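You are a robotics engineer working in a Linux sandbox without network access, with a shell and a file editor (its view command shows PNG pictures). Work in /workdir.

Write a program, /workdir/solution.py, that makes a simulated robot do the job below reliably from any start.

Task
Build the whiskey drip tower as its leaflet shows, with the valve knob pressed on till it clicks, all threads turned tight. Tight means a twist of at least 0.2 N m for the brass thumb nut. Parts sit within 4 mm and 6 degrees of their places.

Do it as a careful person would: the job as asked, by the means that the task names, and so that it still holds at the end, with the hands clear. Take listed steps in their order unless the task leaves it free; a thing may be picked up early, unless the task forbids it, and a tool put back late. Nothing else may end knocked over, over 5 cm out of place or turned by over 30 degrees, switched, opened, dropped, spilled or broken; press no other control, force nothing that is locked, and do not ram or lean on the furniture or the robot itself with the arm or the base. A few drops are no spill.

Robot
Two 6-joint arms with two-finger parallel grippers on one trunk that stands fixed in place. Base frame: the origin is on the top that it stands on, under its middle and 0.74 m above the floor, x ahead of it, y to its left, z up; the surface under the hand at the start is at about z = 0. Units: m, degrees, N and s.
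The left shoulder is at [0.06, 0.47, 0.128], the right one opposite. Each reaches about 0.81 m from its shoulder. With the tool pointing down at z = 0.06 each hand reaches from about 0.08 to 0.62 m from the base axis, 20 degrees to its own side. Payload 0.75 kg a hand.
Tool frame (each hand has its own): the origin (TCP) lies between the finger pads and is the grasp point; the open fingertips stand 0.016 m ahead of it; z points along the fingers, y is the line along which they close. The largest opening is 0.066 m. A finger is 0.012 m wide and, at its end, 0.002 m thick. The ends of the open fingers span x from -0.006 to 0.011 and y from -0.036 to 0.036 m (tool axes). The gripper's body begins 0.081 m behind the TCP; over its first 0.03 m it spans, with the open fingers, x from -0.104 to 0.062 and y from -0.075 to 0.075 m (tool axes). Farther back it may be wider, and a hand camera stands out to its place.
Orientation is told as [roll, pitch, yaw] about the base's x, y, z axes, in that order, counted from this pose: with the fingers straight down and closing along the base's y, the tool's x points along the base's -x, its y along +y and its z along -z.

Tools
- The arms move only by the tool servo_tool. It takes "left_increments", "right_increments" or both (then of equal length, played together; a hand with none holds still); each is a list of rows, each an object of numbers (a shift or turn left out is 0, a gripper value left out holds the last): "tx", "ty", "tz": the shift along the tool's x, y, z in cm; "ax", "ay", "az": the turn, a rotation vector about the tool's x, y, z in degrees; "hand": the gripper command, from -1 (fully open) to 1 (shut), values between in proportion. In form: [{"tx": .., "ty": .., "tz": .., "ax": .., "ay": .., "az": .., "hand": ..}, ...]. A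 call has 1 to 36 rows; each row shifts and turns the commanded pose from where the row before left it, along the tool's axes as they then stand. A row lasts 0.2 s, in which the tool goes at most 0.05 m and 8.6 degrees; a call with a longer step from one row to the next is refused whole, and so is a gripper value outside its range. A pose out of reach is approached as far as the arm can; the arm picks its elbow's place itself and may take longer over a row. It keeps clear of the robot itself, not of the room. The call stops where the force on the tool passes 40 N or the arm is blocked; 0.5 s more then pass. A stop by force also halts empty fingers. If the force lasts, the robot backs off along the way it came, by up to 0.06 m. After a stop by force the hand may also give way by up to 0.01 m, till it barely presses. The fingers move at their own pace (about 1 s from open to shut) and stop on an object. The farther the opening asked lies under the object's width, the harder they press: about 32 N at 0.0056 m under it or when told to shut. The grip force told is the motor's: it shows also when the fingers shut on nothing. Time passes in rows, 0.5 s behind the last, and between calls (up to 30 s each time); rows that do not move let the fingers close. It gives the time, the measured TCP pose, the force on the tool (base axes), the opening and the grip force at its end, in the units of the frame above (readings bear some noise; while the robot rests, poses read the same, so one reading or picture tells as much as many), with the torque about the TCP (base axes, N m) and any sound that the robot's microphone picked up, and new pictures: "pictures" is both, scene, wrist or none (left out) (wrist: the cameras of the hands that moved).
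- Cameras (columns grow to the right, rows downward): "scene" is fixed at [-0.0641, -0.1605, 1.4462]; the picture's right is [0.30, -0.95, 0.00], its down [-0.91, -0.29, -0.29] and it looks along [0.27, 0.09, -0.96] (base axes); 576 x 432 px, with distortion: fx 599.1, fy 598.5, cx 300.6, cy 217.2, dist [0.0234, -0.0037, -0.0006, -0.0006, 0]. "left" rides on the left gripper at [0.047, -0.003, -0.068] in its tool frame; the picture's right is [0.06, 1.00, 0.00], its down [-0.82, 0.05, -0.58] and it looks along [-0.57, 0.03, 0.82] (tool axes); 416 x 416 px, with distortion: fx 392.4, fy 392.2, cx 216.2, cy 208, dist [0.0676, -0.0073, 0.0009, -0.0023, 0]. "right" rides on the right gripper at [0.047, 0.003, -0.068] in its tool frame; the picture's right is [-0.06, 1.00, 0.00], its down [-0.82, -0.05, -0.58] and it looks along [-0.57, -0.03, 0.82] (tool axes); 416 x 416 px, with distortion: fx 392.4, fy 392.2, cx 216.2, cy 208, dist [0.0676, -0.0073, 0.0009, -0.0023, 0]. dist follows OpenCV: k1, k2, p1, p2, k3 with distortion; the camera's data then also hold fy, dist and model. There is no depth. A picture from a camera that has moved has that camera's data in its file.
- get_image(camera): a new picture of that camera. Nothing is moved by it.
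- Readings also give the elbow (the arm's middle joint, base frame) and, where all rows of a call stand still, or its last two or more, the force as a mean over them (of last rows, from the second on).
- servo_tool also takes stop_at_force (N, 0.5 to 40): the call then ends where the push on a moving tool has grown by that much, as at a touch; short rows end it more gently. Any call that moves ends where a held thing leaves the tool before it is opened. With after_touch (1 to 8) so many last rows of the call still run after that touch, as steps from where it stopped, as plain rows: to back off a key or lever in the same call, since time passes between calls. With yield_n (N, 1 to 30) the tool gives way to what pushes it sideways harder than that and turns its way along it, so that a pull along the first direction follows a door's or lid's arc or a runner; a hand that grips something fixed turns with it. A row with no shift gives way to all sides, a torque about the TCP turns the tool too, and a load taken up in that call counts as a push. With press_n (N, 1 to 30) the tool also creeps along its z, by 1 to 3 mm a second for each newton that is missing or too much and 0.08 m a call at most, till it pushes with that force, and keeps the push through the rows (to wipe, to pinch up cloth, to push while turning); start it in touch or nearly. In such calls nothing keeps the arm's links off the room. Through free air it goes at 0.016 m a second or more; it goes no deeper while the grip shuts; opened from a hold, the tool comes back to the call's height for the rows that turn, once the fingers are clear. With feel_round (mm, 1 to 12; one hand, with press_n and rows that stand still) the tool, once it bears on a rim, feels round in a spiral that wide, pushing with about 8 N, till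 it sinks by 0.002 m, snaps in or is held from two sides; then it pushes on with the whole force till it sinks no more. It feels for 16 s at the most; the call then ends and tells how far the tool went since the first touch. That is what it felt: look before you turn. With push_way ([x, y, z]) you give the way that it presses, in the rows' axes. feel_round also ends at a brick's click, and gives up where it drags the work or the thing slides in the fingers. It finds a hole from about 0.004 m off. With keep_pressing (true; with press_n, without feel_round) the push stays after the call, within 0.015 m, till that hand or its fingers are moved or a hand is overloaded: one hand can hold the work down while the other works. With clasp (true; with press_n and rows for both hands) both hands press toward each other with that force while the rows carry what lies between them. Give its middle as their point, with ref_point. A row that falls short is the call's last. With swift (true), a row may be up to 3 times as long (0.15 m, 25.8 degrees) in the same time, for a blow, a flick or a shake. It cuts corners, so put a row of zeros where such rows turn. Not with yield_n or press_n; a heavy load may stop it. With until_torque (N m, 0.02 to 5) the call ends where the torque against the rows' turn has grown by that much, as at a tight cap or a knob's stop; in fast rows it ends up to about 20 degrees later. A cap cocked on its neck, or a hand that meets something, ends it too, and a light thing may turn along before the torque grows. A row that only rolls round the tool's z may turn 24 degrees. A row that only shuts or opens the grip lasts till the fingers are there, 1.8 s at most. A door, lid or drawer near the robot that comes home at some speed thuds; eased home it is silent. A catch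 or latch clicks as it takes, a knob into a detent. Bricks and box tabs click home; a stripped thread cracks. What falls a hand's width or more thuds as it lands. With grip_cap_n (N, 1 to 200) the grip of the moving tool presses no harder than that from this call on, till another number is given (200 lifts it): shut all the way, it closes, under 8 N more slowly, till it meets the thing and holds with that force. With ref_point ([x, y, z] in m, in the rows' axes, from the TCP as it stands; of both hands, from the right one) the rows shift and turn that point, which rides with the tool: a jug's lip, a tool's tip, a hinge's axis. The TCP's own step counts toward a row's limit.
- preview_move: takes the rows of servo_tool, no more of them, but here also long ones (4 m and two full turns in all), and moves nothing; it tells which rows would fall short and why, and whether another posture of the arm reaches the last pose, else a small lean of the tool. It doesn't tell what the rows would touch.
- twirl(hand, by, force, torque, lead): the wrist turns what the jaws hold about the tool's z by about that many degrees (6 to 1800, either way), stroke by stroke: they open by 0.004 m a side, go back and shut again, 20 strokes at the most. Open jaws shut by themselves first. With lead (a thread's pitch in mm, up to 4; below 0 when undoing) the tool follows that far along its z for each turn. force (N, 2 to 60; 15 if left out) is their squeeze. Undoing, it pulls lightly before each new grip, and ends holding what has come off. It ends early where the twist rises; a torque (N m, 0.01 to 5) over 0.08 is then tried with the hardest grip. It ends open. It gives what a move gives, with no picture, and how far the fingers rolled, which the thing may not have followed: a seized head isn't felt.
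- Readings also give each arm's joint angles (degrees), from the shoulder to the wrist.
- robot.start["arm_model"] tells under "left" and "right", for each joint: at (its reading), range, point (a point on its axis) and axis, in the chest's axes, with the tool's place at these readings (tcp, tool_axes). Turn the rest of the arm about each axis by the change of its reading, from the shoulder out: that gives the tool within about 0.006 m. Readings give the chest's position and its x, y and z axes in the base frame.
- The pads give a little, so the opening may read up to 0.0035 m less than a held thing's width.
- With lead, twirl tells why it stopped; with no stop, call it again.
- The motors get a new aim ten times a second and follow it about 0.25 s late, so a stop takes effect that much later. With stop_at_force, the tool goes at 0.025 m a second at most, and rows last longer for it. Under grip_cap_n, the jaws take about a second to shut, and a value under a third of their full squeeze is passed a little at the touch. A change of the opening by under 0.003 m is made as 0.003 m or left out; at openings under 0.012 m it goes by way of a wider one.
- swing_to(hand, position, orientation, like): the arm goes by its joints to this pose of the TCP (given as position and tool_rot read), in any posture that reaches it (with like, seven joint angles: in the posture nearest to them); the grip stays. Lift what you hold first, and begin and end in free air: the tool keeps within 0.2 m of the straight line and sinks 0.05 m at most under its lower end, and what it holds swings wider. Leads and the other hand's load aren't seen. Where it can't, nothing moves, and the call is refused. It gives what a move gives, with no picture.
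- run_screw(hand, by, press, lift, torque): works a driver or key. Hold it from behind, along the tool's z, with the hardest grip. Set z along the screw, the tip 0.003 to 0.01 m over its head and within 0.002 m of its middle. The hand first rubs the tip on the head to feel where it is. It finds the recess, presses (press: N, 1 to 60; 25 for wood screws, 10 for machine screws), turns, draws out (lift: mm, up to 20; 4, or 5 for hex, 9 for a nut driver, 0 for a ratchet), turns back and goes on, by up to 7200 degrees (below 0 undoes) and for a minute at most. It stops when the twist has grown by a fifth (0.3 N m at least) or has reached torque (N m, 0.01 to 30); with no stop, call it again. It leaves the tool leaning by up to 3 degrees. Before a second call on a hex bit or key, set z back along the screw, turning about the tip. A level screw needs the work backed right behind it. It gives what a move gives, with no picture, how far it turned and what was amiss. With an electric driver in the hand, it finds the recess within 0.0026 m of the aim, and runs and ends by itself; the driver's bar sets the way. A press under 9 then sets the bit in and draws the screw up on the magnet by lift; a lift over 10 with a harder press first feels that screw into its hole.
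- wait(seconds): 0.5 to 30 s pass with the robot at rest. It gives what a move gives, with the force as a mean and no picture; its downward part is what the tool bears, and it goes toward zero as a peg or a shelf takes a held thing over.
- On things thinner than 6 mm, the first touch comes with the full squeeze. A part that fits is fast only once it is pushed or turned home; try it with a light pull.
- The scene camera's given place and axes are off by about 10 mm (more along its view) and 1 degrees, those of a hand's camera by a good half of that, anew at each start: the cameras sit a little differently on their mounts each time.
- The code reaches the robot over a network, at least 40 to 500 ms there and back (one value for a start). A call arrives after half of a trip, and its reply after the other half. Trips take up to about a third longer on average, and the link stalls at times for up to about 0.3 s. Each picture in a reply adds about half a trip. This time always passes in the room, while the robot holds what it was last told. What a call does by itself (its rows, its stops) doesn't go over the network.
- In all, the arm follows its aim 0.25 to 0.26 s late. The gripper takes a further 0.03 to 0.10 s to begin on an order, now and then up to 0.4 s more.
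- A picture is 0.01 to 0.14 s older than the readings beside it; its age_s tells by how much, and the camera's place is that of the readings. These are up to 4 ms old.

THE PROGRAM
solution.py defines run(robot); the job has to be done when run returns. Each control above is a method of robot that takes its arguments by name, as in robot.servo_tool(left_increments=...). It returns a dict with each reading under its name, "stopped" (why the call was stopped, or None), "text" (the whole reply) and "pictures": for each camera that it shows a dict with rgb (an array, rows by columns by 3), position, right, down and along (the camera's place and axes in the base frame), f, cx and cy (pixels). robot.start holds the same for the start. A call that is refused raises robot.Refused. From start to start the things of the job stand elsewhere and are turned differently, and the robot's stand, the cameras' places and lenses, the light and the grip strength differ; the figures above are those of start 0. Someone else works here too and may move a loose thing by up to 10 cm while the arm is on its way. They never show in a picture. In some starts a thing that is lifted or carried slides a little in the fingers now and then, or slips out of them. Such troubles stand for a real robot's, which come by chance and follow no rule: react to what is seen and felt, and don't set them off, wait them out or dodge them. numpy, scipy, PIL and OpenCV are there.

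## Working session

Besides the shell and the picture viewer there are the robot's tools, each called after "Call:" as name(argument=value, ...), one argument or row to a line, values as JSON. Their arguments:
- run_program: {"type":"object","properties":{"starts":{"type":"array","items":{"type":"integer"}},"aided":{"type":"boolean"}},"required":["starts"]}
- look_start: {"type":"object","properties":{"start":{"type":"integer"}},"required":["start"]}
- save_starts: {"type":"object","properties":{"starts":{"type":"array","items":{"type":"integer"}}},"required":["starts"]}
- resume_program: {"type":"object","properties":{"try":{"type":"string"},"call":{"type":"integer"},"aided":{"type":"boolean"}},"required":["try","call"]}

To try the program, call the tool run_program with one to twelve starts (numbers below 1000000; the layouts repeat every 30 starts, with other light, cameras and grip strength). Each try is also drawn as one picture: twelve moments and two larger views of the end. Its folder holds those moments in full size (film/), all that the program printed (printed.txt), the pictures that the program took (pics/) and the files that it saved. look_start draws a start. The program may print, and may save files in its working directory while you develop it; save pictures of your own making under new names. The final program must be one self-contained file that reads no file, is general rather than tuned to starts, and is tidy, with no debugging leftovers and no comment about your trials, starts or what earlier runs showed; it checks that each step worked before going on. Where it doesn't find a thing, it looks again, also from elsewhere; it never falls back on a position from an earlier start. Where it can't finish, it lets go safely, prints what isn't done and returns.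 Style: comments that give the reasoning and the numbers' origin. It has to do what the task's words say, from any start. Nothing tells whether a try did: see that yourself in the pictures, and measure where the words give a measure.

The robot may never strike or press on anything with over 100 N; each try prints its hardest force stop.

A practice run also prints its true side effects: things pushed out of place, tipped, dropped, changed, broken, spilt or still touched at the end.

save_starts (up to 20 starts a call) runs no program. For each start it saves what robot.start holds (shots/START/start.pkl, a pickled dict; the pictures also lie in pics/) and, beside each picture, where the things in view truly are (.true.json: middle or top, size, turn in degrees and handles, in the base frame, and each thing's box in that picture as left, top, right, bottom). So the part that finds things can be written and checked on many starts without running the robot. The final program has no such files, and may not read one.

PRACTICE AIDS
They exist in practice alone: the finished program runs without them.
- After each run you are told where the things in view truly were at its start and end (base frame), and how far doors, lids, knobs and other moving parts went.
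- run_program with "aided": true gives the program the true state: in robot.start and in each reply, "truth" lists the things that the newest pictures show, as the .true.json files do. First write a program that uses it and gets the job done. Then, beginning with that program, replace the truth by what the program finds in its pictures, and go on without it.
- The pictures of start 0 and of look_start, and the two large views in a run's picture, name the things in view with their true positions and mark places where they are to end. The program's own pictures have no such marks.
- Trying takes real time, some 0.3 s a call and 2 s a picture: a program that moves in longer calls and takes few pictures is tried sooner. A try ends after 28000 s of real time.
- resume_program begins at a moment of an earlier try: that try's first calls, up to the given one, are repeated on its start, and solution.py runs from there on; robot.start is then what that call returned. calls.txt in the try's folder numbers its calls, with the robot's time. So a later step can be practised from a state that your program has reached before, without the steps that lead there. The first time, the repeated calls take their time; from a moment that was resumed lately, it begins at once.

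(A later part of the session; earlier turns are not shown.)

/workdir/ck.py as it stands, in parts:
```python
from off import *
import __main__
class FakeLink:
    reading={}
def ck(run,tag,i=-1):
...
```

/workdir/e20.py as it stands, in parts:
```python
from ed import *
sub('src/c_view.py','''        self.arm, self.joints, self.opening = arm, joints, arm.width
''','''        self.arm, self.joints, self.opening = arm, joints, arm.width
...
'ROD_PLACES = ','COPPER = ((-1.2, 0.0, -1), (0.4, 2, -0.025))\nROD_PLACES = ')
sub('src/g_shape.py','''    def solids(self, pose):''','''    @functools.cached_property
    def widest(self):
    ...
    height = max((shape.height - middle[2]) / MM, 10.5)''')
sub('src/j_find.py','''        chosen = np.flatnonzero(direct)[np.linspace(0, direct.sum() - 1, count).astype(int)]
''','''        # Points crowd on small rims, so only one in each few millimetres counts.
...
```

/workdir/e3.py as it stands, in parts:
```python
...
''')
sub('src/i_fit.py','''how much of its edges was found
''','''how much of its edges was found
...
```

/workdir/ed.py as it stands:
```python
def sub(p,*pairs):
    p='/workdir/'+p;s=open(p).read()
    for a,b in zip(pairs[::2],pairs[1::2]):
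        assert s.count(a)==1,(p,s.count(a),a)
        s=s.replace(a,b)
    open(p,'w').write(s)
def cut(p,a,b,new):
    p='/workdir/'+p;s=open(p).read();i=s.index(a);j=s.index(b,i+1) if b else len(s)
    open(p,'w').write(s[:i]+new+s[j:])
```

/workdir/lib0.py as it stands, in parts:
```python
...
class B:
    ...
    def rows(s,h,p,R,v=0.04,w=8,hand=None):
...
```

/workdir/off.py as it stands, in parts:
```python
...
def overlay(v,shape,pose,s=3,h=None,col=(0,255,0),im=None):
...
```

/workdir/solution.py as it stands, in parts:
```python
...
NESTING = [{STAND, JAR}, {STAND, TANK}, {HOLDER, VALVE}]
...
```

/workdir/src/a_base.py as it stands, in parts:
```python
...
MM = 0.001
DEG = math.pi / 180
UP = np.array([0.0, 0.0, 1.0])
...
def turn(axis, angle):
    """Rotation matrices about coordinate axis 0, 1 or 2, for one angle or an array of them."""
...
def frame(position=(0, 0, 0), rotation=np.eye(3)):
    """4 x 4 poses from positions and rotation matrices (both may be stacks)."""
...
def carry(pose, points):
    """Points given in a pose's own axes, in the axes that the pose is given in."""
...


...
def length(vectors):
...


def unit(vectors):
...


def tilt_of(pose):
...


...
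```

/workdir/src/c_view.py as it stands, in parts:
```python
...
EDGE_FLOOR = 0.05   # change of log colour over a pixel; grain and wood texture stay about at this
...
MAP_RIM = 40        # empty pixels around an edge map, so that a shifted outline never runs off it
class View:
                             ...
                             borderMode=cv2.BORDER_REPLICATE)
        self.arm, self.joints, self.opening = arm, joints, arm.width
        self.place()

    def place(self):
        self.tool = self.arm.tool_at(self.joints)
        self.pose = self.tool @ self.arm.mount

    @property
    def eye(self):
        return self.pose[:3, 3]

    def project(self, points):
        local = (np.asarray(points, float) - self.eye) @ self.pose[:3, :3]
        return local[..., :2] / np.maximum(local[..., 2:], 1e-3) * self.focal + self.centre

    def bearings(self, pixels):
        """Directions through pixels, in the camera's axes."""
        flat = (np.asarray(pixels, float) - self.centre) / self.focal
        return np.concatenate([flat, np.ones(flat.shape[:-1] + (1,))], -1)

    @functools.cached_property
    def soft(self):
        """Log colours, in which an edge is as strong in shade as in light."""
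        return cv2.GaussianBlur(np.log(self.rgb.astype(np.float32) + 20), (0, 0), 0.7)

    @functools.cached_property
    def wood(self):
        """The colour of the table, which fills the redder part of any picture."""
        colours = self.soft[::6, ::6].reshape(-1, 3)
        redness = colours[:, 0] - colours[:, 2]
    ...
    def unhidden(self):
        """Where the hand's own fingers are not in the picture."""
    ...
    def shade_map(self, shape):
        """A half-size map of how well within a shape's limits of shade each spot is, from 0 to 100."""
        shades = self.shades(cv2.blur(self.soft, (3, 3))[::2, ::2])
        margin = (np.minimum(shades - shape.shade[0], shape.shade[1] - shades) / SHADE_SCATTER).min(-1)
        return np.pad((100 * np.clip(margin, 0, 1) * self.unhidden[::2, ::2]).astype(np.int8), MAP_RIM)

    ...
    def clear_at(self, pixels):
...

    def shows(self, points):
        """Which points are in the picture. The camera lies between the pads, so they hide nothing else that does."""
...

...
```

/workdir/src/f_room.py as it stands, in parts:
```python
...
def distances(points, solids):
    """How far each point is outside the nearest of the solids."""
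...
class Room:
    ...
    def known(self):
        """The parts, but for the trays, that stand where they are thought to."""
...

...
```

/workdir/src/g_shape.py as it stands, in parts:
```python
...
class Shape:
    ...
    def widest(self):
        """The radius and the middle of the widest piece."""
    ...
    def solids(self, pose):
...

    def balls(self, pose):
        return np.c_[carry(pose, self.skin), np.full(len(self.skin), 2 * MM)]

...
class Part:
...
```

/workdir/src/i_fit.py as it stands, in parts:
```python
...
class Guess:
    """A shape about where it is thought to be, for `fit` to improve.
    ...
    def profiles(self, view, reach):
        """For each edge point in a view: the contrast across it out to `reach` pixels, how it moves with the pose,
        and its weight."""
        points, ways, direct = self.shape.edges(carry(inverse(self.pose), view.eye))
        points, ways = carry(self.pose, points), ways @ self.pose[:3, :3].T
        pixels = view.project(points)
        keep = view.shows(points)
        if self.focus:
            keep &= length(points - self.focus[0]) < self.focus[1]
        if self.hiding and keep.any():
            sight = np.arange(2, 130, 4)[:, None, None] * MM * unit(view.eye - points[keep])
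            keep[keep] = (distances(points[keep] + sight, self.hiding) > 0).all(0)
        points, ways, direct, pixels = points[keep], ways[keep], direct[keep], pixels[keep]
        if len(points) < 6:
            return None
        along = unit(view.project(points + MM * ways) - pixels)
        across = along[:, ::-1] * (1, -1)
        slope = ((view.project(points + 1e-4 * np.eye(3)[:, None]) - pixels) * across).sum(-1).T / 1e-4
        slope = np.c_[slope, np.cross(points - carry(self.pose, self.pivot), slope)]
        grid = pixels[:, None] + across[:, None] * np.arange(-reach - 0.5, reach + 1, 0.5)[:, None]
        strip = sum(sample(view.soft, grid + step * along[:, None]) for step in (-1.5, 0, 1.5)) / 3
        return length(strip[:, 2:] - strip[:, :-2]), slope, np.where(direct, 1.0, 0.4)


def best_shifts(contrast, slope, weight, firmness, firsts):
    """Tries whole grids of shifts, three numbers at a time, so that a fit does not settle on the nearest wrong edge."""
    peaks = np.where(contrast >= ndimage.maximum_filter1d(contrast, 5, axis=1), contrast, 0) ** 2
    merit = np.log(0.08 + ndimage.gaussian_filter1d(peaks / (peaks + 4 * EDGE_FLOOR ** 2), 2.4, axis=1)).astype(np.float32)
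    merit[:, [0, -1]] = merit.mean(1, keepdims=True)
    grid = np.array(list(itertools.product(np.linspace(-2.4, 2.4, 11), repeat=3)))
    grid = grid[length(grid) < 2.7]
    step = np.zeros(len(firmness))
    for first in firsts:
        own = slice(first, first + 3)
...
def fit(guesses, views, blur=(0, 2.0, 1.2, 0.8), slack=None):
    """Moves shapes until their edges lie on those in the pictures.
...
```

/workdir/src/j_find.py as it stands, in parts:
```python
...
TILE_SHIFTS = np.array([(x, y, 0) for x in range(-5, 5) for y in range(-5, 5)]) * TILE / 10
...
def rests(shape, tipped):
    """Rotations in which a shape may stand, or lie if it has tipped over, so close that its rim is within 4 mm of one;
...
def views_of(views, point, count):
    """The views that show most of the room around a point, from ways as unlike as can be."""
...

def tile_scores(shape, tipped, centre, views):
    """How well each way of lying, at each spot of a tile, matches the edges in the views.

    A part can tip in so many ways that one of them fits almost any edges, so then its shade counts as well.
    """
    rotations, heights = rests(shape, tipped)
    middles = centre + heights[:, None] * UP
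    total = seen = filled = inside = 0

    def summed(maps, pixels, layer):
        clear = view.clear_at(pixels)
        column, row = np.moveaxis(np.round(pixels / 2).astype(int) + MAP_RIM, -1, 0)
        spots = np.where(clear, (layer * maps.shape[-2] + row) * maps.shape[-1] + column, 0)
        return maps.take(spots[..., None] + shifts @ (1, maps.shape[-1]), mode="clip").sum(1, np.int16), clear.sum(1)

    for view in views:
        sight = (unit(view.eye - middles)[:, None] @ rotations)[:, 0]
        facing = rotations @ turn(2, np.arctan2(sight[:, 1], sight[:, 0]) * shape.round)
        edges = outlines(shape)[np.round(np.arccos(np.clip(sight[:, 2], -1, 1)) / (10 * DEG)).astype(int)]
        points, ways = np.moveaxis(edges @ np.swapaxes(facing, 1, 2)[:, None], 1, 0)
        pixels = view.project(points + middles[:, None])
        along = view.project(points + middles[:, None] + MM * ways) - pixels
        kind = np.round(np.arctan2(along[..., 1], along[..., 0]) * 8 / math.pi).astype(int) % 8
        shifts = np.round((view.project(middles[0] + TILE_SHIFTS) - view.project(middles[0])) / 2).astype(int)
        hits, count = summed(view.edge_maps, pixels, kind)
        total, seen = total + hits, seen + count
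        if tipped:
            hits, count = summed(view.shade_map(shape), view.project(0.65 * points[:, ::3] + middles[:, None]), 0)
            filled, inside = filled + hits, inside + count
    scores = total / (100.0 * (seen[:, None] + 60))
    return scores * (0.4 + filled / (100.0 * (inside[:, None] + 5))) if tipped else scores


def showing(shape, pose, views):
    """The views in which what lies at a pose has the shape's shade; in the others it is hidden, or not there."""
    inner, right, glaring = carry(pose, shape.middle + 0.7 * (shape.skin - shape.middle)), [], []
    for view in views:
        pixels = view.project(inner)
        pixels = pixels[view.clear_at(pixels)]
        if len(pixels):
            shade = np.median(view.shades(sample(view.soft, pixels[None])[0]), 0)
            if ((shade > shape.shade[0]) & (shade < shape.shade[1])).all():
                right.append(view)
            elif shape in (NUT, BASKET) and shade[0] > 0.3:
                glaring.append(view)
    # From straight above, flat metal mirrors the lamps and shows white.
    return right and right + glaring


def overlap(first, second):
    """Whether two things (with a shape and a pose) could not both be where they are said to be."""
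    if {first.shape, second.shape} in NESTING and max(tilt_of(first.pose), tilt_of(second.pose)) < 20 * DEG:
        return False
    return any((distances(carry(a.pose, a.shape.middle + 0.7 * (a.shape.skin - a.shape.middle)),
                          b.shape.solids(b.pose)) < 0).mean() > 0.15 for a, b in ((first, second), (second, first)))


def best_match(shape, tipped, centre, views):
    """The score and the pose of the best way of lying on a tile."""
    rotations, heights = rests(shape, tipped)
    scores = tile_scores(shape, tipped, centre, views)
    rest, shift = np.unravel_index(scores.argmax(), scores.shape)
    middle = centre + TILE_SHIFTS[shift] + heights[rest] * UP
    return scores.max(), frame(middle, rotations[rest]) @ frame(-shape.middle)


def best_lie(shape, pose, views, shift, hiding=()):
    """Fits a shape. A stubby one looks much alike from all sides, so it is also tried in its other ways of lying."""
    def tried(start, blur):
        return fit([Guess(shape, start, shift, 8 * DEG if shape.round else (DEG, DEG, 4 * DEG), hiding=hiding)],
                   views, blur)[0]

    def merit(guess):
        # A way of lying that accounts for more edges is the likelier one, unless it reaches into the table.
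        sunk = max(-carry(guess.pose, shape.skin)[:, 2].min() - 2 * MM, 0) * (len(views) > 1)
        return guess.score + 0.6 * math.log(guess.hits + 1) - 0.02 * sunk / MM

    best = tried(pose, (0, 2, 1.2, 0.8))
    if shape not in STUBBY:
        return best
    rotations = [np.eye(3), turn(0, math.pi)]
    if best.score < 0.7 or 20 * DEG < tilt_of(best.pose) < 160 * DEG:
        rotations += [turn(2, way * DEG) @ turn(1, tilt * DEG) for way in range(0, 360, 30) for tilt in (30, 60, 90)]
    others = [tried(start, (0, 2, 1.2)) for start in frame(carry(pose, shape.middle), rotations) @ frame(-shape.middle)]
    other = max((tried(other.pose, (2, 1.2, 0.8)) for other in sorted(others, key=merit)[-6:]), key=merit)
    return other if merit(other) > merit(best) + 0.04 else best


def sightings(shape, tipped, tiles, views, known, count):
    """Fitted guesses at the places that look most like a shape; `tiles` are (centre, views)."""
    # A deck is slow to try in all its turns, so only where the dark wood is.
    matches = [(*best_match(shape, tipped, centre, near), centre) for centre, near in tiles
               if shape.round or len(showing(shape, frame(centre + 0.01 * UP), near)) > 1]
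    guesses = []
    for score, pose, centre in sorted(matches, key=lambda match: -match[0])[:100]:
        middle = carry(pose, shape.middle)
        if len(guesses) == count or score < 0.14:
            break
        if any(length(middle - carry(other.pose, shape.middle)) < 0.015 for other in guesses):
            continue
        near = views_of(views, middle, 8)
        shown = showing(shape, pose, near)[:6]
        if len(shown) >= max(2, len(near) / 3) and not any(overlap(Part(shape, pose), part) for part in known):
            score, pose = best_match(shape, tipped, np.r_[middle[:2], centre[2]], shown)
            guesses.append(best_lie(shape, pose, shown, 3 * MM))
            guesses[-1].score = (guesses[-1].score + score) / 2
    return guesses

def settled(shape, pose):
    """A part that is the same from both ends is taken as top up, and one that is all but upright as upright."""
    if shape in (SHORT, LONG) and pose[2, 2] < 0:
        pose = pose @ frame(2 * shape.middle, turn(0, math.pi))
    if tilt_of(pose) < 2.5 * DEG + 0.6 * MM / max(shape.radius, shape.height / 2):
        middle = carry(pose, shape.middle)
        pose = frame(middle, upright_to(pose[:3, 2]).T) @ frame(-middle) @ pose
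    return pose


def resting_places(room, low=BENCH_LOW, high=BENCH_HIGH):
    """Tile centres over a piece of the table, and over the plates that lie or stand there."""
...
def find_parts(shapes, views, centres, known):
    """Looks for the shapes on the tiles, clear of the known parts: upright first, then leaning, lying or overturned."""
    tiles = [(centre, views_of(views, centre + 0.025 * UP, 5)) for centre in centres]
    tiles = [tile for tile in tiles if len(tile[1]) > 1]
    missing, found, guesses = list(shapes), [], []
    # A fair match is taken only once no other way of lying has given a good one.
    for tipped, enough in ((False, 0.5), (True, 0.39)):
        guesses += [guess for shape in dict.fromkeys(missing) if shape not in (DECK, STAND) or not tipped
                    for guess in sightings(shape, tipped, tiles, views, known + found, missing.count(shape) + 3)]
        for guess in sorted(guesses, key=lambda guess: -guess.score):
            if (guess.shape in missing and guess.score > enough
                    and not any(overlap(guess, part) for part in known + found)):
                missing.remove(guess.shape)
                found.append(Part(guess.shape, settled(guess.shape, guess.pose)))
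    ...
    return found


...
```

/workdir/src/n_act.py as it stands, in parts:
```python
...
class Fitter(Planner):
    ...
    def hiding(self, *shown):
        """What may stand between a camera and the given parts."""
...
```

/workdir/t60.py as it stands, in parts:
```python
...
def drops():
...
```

View /workdir/v/a.png

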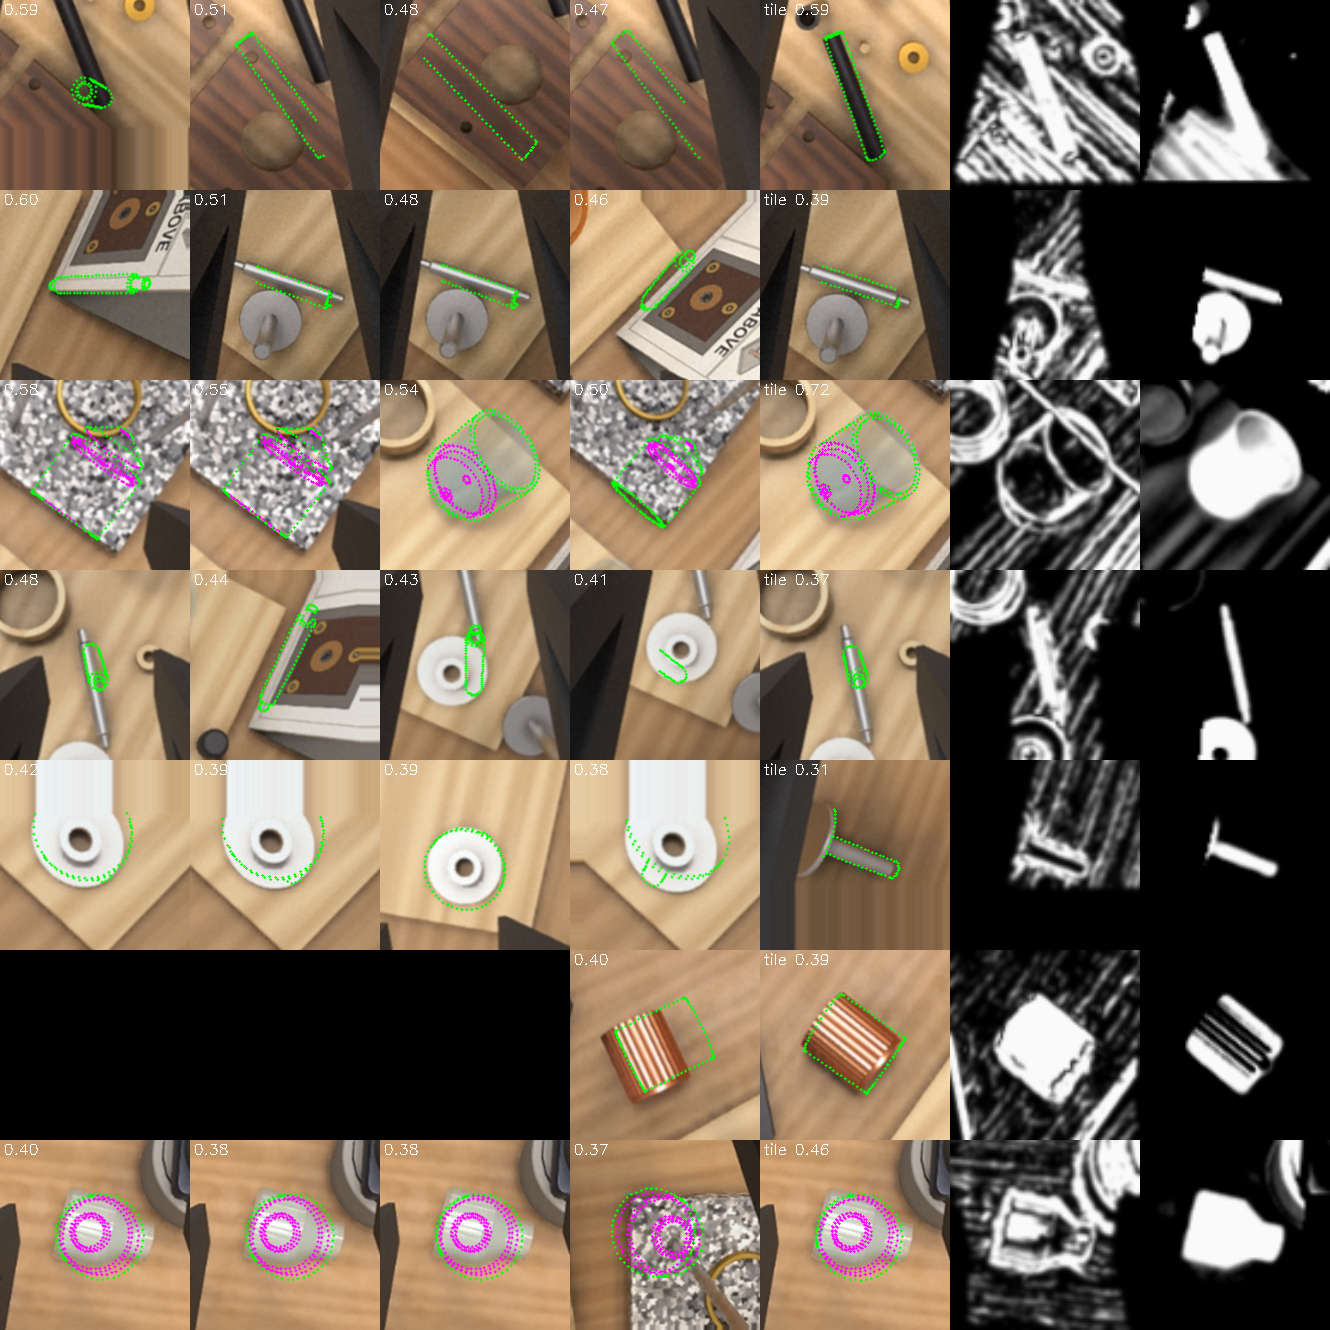

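```bash
cd /workdir; cat > e21.py <<'EOF'
from ed import *
sub('src/c_view.py','''        return np.pad((100 * np.clip(margin, 0, 1) * self.unhidden[::2, ::2]).astype(np.int8), MAP_RIM)''',
'''        # Closing fills in the streaks of glare on round metal.
        margin = ndimage.grey_closing(np.clip(margin, 0, 1) * self.unhidden[::2, ::2], 5)
        return np.pad((100 * margin).astype(np.int8), MAP_RIM)''')
cut('src/j_find.py','@functools.cache\ndef outlines','@functools.cache\ndef rests','''def spread(items, count):
    return items[np.linspace(0, len(items) - 1, count).astype(int)]


@functools.cache
def outlines(shape):
    """How a shape looks from 0, 10, ... 180 degrees off its axis: points on its edges and their directions, points
    within its silhouette and just around it (all counted from its middle), and the silhouette's relative size."""
    line = np.arange(-1, 1.01, 0.04) * (math.hypot(shape.radius, shape.height / 2) + 6 * MM)
    grid, found = np.stack(np.meshgrid(line, line, line), -1), []
    for axes in turn(1, np.arange(19 if shape.round else 1) * 10 * DEG + 0.01):
        points, ways, direct = shape.edges(shape.middle + 0.3 * axes[:, 2])
        # Points crowd on small rims, so only one in each few millimetres counts.
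        spaced = np.sort(np.unique(np.round(points[direct] / (3.5 * MM)), axis=0, return_index=True)[1])
        chosen = spread(np.flatnonzero(direct)[spaced], 72)
        gap = distances(grid @ axes.T + shape.middle, shape.solids(np.eye(4))).min(2)
        flat = grid.mean(2) @ axes.T
        found.append((points[chosen] - shape.middle, ways[chosen], spread(flat[gap < -MM], 19),
                      spread(flat[abs(gap - 4.5 * MM) < 2 * MM], 23), (gap < 0).sum()))
    *points, areas = (np.array(column) for column in zip(*found))
    return *points, np.sqrt(areas / areas.max())


''')
cut('src/j_find.py','def tile_scores','def showing','''def tile_scores(shape, tipped, centre, views):
    """How well each way of lying, at each spot of a tile, matches the edges and the patches of shade in the views."""
    rotations, heights = rests(shape, tipped)
    middles = (centre + heights[:, None] * UP)[:, None]
    sums, counts = np.zeros((3, len(rotations), len(TILE_SHIFTS))), np.zeros((3, len(rotations), 1))
    for view in views:
        sight = (unit(view.eye - middles) @ rotations)[:, 0] if shape.round else np.tile(UP, (len(rotations), 1))
        facing = np.swapaxes(rotations @ turn(2, np.arctan2(sight[:, 1], sight[:, 0])), 1, 2)
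        aspect = np.round(np.arccos(np.clip(sight[:, 2], -1, 1)) / (10 * DEG)).astype(int)
        edges, ways, inner, outer, size = (column[aspect] for column in outlines(shape))
        ahead, *pixels = (view.project(points @ facing + middles) for points in (edges + MM * ways, edges, inner, outer))
        kind = np.round(np.arctan2(*(ahead - pixels[0]).T[::-1]).T * 8 / math.pi).astype(int) % 8
        shifts = np.round((view.project(middles[0] + TILE_SHIFTS) - view.project(middles[0])) / 2).astype(int)
        for k, (maps, layer, weight) in enumerate([(view.edge_maps, kind, 1)] + [(view.shade_map(shape), 0, size)] * 2):
            clear = view.clear_at(pixels[k])
            column, row = np.moveaxis(np.round(pixels[k] / 2).astype(int) + MAP_RIM, -1, 0)
            spots = np.where(clear, (layer * maps.shape[-2] + row) * maps.shape[-1] + column, 0)
            hits = maps.take(spots[..., None] + shifts @ (1, maps.shape[-1]), mode="clip").sum(1, np.int16)
            sums[k] += (weight * hits.T).T / 100
            counts[k] += clear.sum(1, keepdims=True)
    # The added counts, each nearly a view's worth, hold down a match of which little shows.
    on_edges, within, around = sums / (counts + np.array([60, 15, 0.1])[:, None, None])
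    return on_edges + 0.5 * np.maximum(within - around, 0)


''')
cut('src/j_find.py','def best_lie','def settled','''def best_lie(shape, pose, views, shift, hiding=()):
    """Fits a shape. It is also tried end for end; and a stubby one, which looks much alike from all sides, in its
    other ways of lying."""
    def tried(start, blur):
        return fit([Guess(shape, start, shift, 8 * DEG if shape.round else (DEG, DEG, 4 * DEG), hiding=hiding)],
                   views, blur)[0]

    def merit(guess):
        # A way of lying that accounts for more edges is the likelier one, unless it reaches into the table.
        sunk = max(-carry(guess.pose, shape.skin)[:, 2].min() - 2 * MM, 0)
        return guess.score + 0.3 * math.log(guess.hits + 1) - 0.02 * sunk / MM

    best = tried(pose, (0, 2, 1.2, 0.8))
    tipped = shape.round and tilt_of(best.pose) > 20 * DEG
    if shape in STUBBY:
        rotations = [np.eye(3), turn(0, math.pi), best.pose[:3, :3] @ turn(0, math.pi)]
        if best.score < 0.7 or tipped:
            rotations += [turn(2, way * DEG) @ turn(1, tilt * DEG) for way in range(0, 360, 30) for tilt in (30, 60, 90)]
        starts = frame(carry(best.pose, shape.widest[1]), rotations) @ frame(-shape.widest[1])
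    elif tipped:
        # Edges along a lying part say nothing of where it ends.
        starts = [best.pose @ frame(shape.middle + slide * UP, turn(0, flip)) @ frame(-shape.middle)
                  for flip in (0, math.pi) for slide in np.array([-16, -8, 0, 8, 16]) * MM]
    else:
        return best
    others = [tried(start, (0, 2, 1.2)) for start in starts]
    other = max((tried(other.pose, (2, 1.2, 0.8)) for other in sorted(others, key=merit)[-6:]), key=merit)
    return other if merit(other) > merit(best) + (0.01 if tipped else 0.04) else best


def sightings(shape, tipped, tiles, views, known, count):
    """Fitted guesses at the places that look most like a shape; `tiles` are (centre, views)."""
    # A deck is slow to try in all its turns, so only where the dark wood is.
    matches = [(*best_match(shape, tipped, centre, near), centre) for centre, near in tiles
               if shape.round or len(showing(shape, frame(centre + 0.01 * UP), near)) > 1]
    guesses, tried = [], []
    for score, pose, centre in sorted(matches, key=lambda match: -match[0])[:100]:
        middle = carry(pose, shape.middle)
        if len(guesses) == count or score < 0.14:
            break
        near = views_of(views, middle, 8)
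        shown = showing(shape, pose, near)[:6]
        if len(shown) < max(2, len(near) / 3) or any(length(middle - other) < 0.012 for other in tried):
            continue
        score, pose = best_match(shape, tipped, np.r_[middle[:2], centre[2]], shown)
        middle = carry(pose, shape.middle)
        if all(length(middle - other) > 0.012 for other in tried) and not overlap(Part(shape, pose), known):
            guesses.append(best_lie(shape, pose, shown, 3 * MM))
            guesses[-1].score = (guesses[-1].score + guesses[-1].relief(shown) + score) / 3
        tried.append(middle)
    return guesses


''')
cut('src/j_find.py','def overlap','def best_match','''def overlap(thing, others):
    """Whether a thing (with a shape and a pose) cannot be where it is said to be, since one of the others is there."""
    def nested(other):
        return {thing.shape, other.shape} in NESTING and max(tilt_of(thing.pose), tilt_of(other.pose)) < 20 * DEG

    return any((distances(carry(a.pose, a.shape.core), b.shape.solids(b.pose)) < 0).mean() > 0.15
               for other in others if not nested(other) for a, b in ((thing, other), (other, thing)))


''')
sub('src/j_find.py','carry(pose, shape.middle + 0.7 * (shape.skin - shape.middle))','carry(pose, shape.core)',
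'''            if (guess.shape in missing and guess.score > enough
                    and not any(overlap(guess, part) for part in known + found)):''','''            if guess.shape in missing and guess.score > enough and not overlap(guess, known + found):''')
sub('src/g_shape.py','''    def balls(self, pose):''','''    @property
    def core(self):
        return self.middle + 0.7 * (self.skin - self.middle)

    def balls(self, pose):''')
sub('src/i_fit.py','''np.where(direct, 1.0, 0.4)
''','''np.where(direct, 1.0, 0.4)

    def relief(self, views):
        """From 0 to 1, how much its edges stand out from what is next to them. On granite or wood grain there is
        some edge everywhere, but a shape that is not there gets under 0.2."""
        shares = [np.zeros(5)]
        for contrast, _, weight in filter(None, (self.profiles(view, 12) for view in views)):
            peaks = ndimage.maximum_filter1d(contrast, 5, axis=1)
            ratio = peaks[:, peaks.shape[1] // 2] / (np.median(peaks, 1) + 0.2 * EDGE_FLOOR)
            shares.append(np.interp(ratio[weight == 1], (1.3, 2.7), (0, 1)))
        return np.concatenate(shares).mean()
''')
EOF
PYTHONPATH=. python3 e21.py; cat > r60.sh <<'EOF'
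export OMP_NUM_THREADS=1 OPENBLAS_NUM_THREADS=1; python3 t60.py 0 > v/o0.txt & python3 t60.py 1 > v/o1.txt; wait; cat v/o0.txt v/o1.txt | sort -k3,3 -s | sed 's/ drop[0-9]*//' | cut -c1-58 | paste - -
EOF
bash r60.sh
```

```text
04910 basket t0 4s T0.67 T0.66	04912 basket t76 3s T0.80 n0.50 n0.37 n0.35 n0.29
04914 basket t90 3s T0.79 n0.42 f0.39 n0.37	04918 basket t90 4s n0.65 f0.57 n0.37 f0.34
0494 basket t87 3s n0.71 n0.34	0495 basket t0 3s T0.78 T0.74 f0.54 n0.43
0481 basket t0 3s T0.70 T0.68	0493 basket t90 3s n0.51 n0.34
0498 basket t90 3s n0.68 n0.40	0494 deck t0 1s n0.77 f0.30 f0.29 f0.27
0498 deck t0 1s T0.70 f0.30 f0.23 f0.21	0481 deck t0 1s T0.75 f0.32 f0.26 f0.22
0493 deck t0 1s T0.69 f0.30 f0.21 f0.19	0495 deck t0 1s T0.68 f0.26 f0.25 f0.21
0481 filter t99 3s T0.60 f0.37 f0.35 f0.35 f0.35	04911 filter t18 4s T0.64 n0.59 f0.49 f0.43 f0.43
0498 filter t0 3s T0.86 n0.64 n0.55 f0.32 f0.29	04912 filter t104 4s T0.59 f0.40 f0.37 f0.35 f0.32
04914 filter t105 3s T0.49 f0.35 f0.31 f0.21 f0.19	04918 filter t105 4s f0.61 f0.50 f0.36 f0.30 f0.30
0492 filter t104 3s T0.68 f0.43 f0.42 f0.39 f0.37	0481 flask t0 5s T0.65 T0.57 f0.41 f0.40 f0.38
04910 flask t55 6s f0.35 f0.34 f0.34 f0.31 f0.31	04914 flask t0 7s T0.56 T0.51 f0.38 f0.36 f0.36
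04919 flask t91 5s T0.49 f0.39 f0.38 f0.35 n0.35	0494 flask t0 6s T0.55 T0.51 f0.43 f0.41 f0.40
04912 flask t0 5s T0.68 T0.64 n0.37 f0.26 f0.21	0493 flask t90 5s f0.39 T0.37 n0.26 n0.25 f0.19
0495 flask t91 4s T0.53 f0.40 f0.40 f0.30 n0.30	04912 jar t35 7s T0.48 f0.45 T0.45 f0.41 T0.40
04916 jar t34 7s T0.71 T0.60 T0.59 f0.43 f0.42	0495 jar t35 8s T0.72 T0.69 f0.39 n0.38 f0.38
0498 jar t0 6s T0.62 f0.51 f0.51 f0.49 f0.46	0481 jar t0 8s T0.62 T0.56 f0.43 f0.42 f0.42
04910 jar t34 7s T0.64 T0.55 f0.41 f0.39 n0.36	04918 jar t35 6s T0.52 f0.48 T0.47 f0.42 f0.41
0495 knob t0 2s T0.82 T0.75 f0.34	04918 knob t0 1s T0.77 T0.75
04919 knob t89 2s T0.80 T0.75	0493 knob t0 1s T0.85 T0.80
0494 knob t90 1s T0.71 n0.68	04910 lid t0 5s T0.66 T0.59 f0.28 f0.26 f0.21
04914 lid t0 7s T0.83 T0.78 f0.51 f0.49 f0.39	0498 lid t0 7s T0.87 T0.83 f0.44 f0.26 f0.25
04912 nut t175 2s n0.78 n0.77	04918 nut t0 1s T0.84 T0.81
0493 nut t0 1s T0.80 T0.78	0493 nut t0 1s T0.81 T0.79
04910 nut t0 2s T0.86 T0.84	04911 nut t47 3s T0.70 n0.63 f0.32 f0.31 f0.25
0492 nut t0 1s T0.86 T0.84	0494 nut t0 1s T0.90 T0.88 f0.48
04912 rod t91 5s f0.50 f0.47 f0.34 f0.28 f0.26	04914 rod t91 3s f0.49 f0.42 f0.41 f0.39 f0.36
04918 rod t88 4s n0.49 f0.44 f0.44 f0.43 f0.40	0481 rod t0 5s n0.56 f0.53 f0.52 f0.42 f0.42
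04916 rod t88 4s n0.57 f0.56 n0.54 f0.47 f0.46	04919 rod t90 4s n0.61 f0.53 f0.50 f0.47 f0.40
0481 spacer t0 2s T0.65	04919 spacer t88 3s T0.64 T0.59 T0.51 f0.42 f0.36
0493 spacer t90 4s T0.74 f0.54 f0.53 f0.44 f0.44	0494 spacer t90 4s T0.90 f0.52 f0.48 f0.43 f0.42
0498 spacer t0 2s 	0481 spacer t0 4s T0.81 f0.54 f0.48 f0.45 f0.45
04910 spacer t89 4s f0.61 f0.60 f0.48 f0.39 f0.32	04911 spacer t90 4s T0.86 f0.67 f0.53 f0.51 f0.47
04912 spacer t90 4s T0.92 f0.60 n0.58 f0.58 f0.47	04914 spacer t90 4s T0.80 f0.38 f0.38 f0.36 f0.26
04918 spacer t90 3s T0.70 f0.39 f0.38 f0.35	0494 spacer t22 2s T0.72 T0.69 n0.50
0495 spacer t90 4s T0.82 T0.77 n0.53 f0.41 f0.38	0481 spreader t0 3s T0.77 T0.74 f0.37 f0.35 f0.34
04919 spreader t0 4s T0.81 T0.79 f0.26 f0.19 f0.16	0493 spreader t0 3s T0.86 T0.86 f0.36 f0.20 f0.14
04910 spreader t8 5s n0.96 n0.95 f0.41 f0.39 f0.20	04912 spreader t0 4s T0.79 T0.76 f0.46 f0.44 f0.43
04914 spreader t0 3s n0.88 n0.86 f0.50 f0.37 f0.34	0495 spreader t0 4s T0.84 T0.82 f0.48 f0.47 f0.40
0481 tank t0 6s T0.55 T0.53	04910 tank t90 6s T0.66 n0.38
04911 tank t82 8s T0.68 n0.44 n0.42 f0.29 f0.29	04918 tank t35 4s T0.64 T0.63 n0.40 n0.29
0492 tank t90 8s T0.71 T0.67 n0.38 f0.35 f0.30	0493 tank t90 5s T0.67 n0.34
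04914 tank t35 5s T0.68 T0.65 T0.57 f0.33 f0.27	0494 tank t0 6s T0.60 T0.54 n0.46
0498 tank t90 8s T0.66 n0.39 n0.32 f0.31 f0.27	
```

```bash
cd /workdir; cat > t64.py <<'EOF'
from t60 import *
want=[a.split(':') for a in sys.argv[1:]];rows=[]
for run,tag,b,x,V,W in drops():
    if [run[:3]+run[9:],tag[4:]] not in want: continue
    part=x['part'];sh=part.shape;a=part.middle;known=[p for p in b.room.known() if p is not part];part.astray=True
    cs=resting_places(b.room,a[:2]-.05,a[:2]+.06);tiles=[(c,views_of(V,c+.025*UP,5)) for c in cs];tiles=[t_ for t_ in tiles if len(t_[1])>1]
    G=sorted(sightings(sh,True,tiles,V,known,4),key=lambda g:-g.score)
    if not G: print(run,'none');continue
    g=G[0];h=best_lie(sh,g.pose,W,3*MM,b.hiding(part));t=fit([Guess(sh,part.pose,MM,DEG,hiding=b.hiding(part))],W)[0]
    e=lambda g:'e%s ax%.2f s%.2f h%.0f'%((carry(g.pose,sh.middle)-a)@part.pose[:3,:3]/MM,g.pose[:3,2]@part.pose[:3,2],g.score,g.hits)
    print(run,sh.name,e(g),'|',e(h),'rel %.2f'%h.relief(W),'| true',e(t))
    rows.append(np.hstack([overlay(views_of(V,a,1)[0],sh,g.pose,1.4,260)]+[overlay(v,sh,p,1.1,260) for p in(h.pose,t.pose) for v in (W*2)[:2]])[35:-35])
cv2.imwrite('v/a.png',np.vstack(rows))
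EOF
python3 t64.py 04918:5 04916:5 04919:5 0481:5 04918:7 0493:7 04910:4 04910:10
```

```text
048_start1 none
049_start10 catch flask e[ 35.96 -24.8   28.63] ax-0.11 s0.34 h420 | e[ 38.41 -22.94  34.45] ax-0.07 s0.45 h169 rel 0.12 | true e[ 0.1  -0.79 -0.31] ax1.00 s0.36 h163
049_start10 drip spreader e[-0.23 -0.05 -6.63] ax-0.99 s0.96 h285 | e[-0.06  0.04 -0.  ] ax1.00 s0.80 h216 rel 0.68 | true e[-0.06  0.04  0.  ] ax1.00 s0.80 h214
049_start16 valve rod e[-5.04  1.54  1.27] ax0.94 s0.57 h77 | e[ 1.28 -1.1   0.39] ax0.99 s0.52 h115 rel 0.42 | true e[-1.08 -0.9  -0.03] ax1.00 s0.73 h159
049_start18 valve rod e[-10.21   4.07  -0.14] ax-0.97 s0.50 h168 | e[-7.81  2.67 -0.19] ax-0.98 s0.51 h103 rel 0.32 | true e[-0.    0.15  0.16] ax1.00 s0.70 h161
049_start18 spice basket e[ 0.14 -0.08 -0.33] ax-1.00 s0.65 h594 | e[-0.01  0.04  0.03] ax1.00 s0.77 h215 rel 0.68 | true e[-0.01  0.03  0.03] ax1.00 s0.77 h215
049_start19 valve rod e[ 2.08  2.95 -0.28] ax-0.99 s0.58 h135 | e[ 0.15  0.01 -0.1 ] ax1.00 s0.66 h145 rel 0.60 | true e[-0.06 -0.02 -0.08] ax1.00 s0.69 h154
049_start3 spice basket e[-21.14   1.28  -2.14] ax-0.00 s0.51 h238 | e[-12.82   0.36  -2.09] ax0.05 s0.40 h121 rel 0.19 | true e[-0.02  0.18  0.04] ax1.00 s0.77 h214
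```

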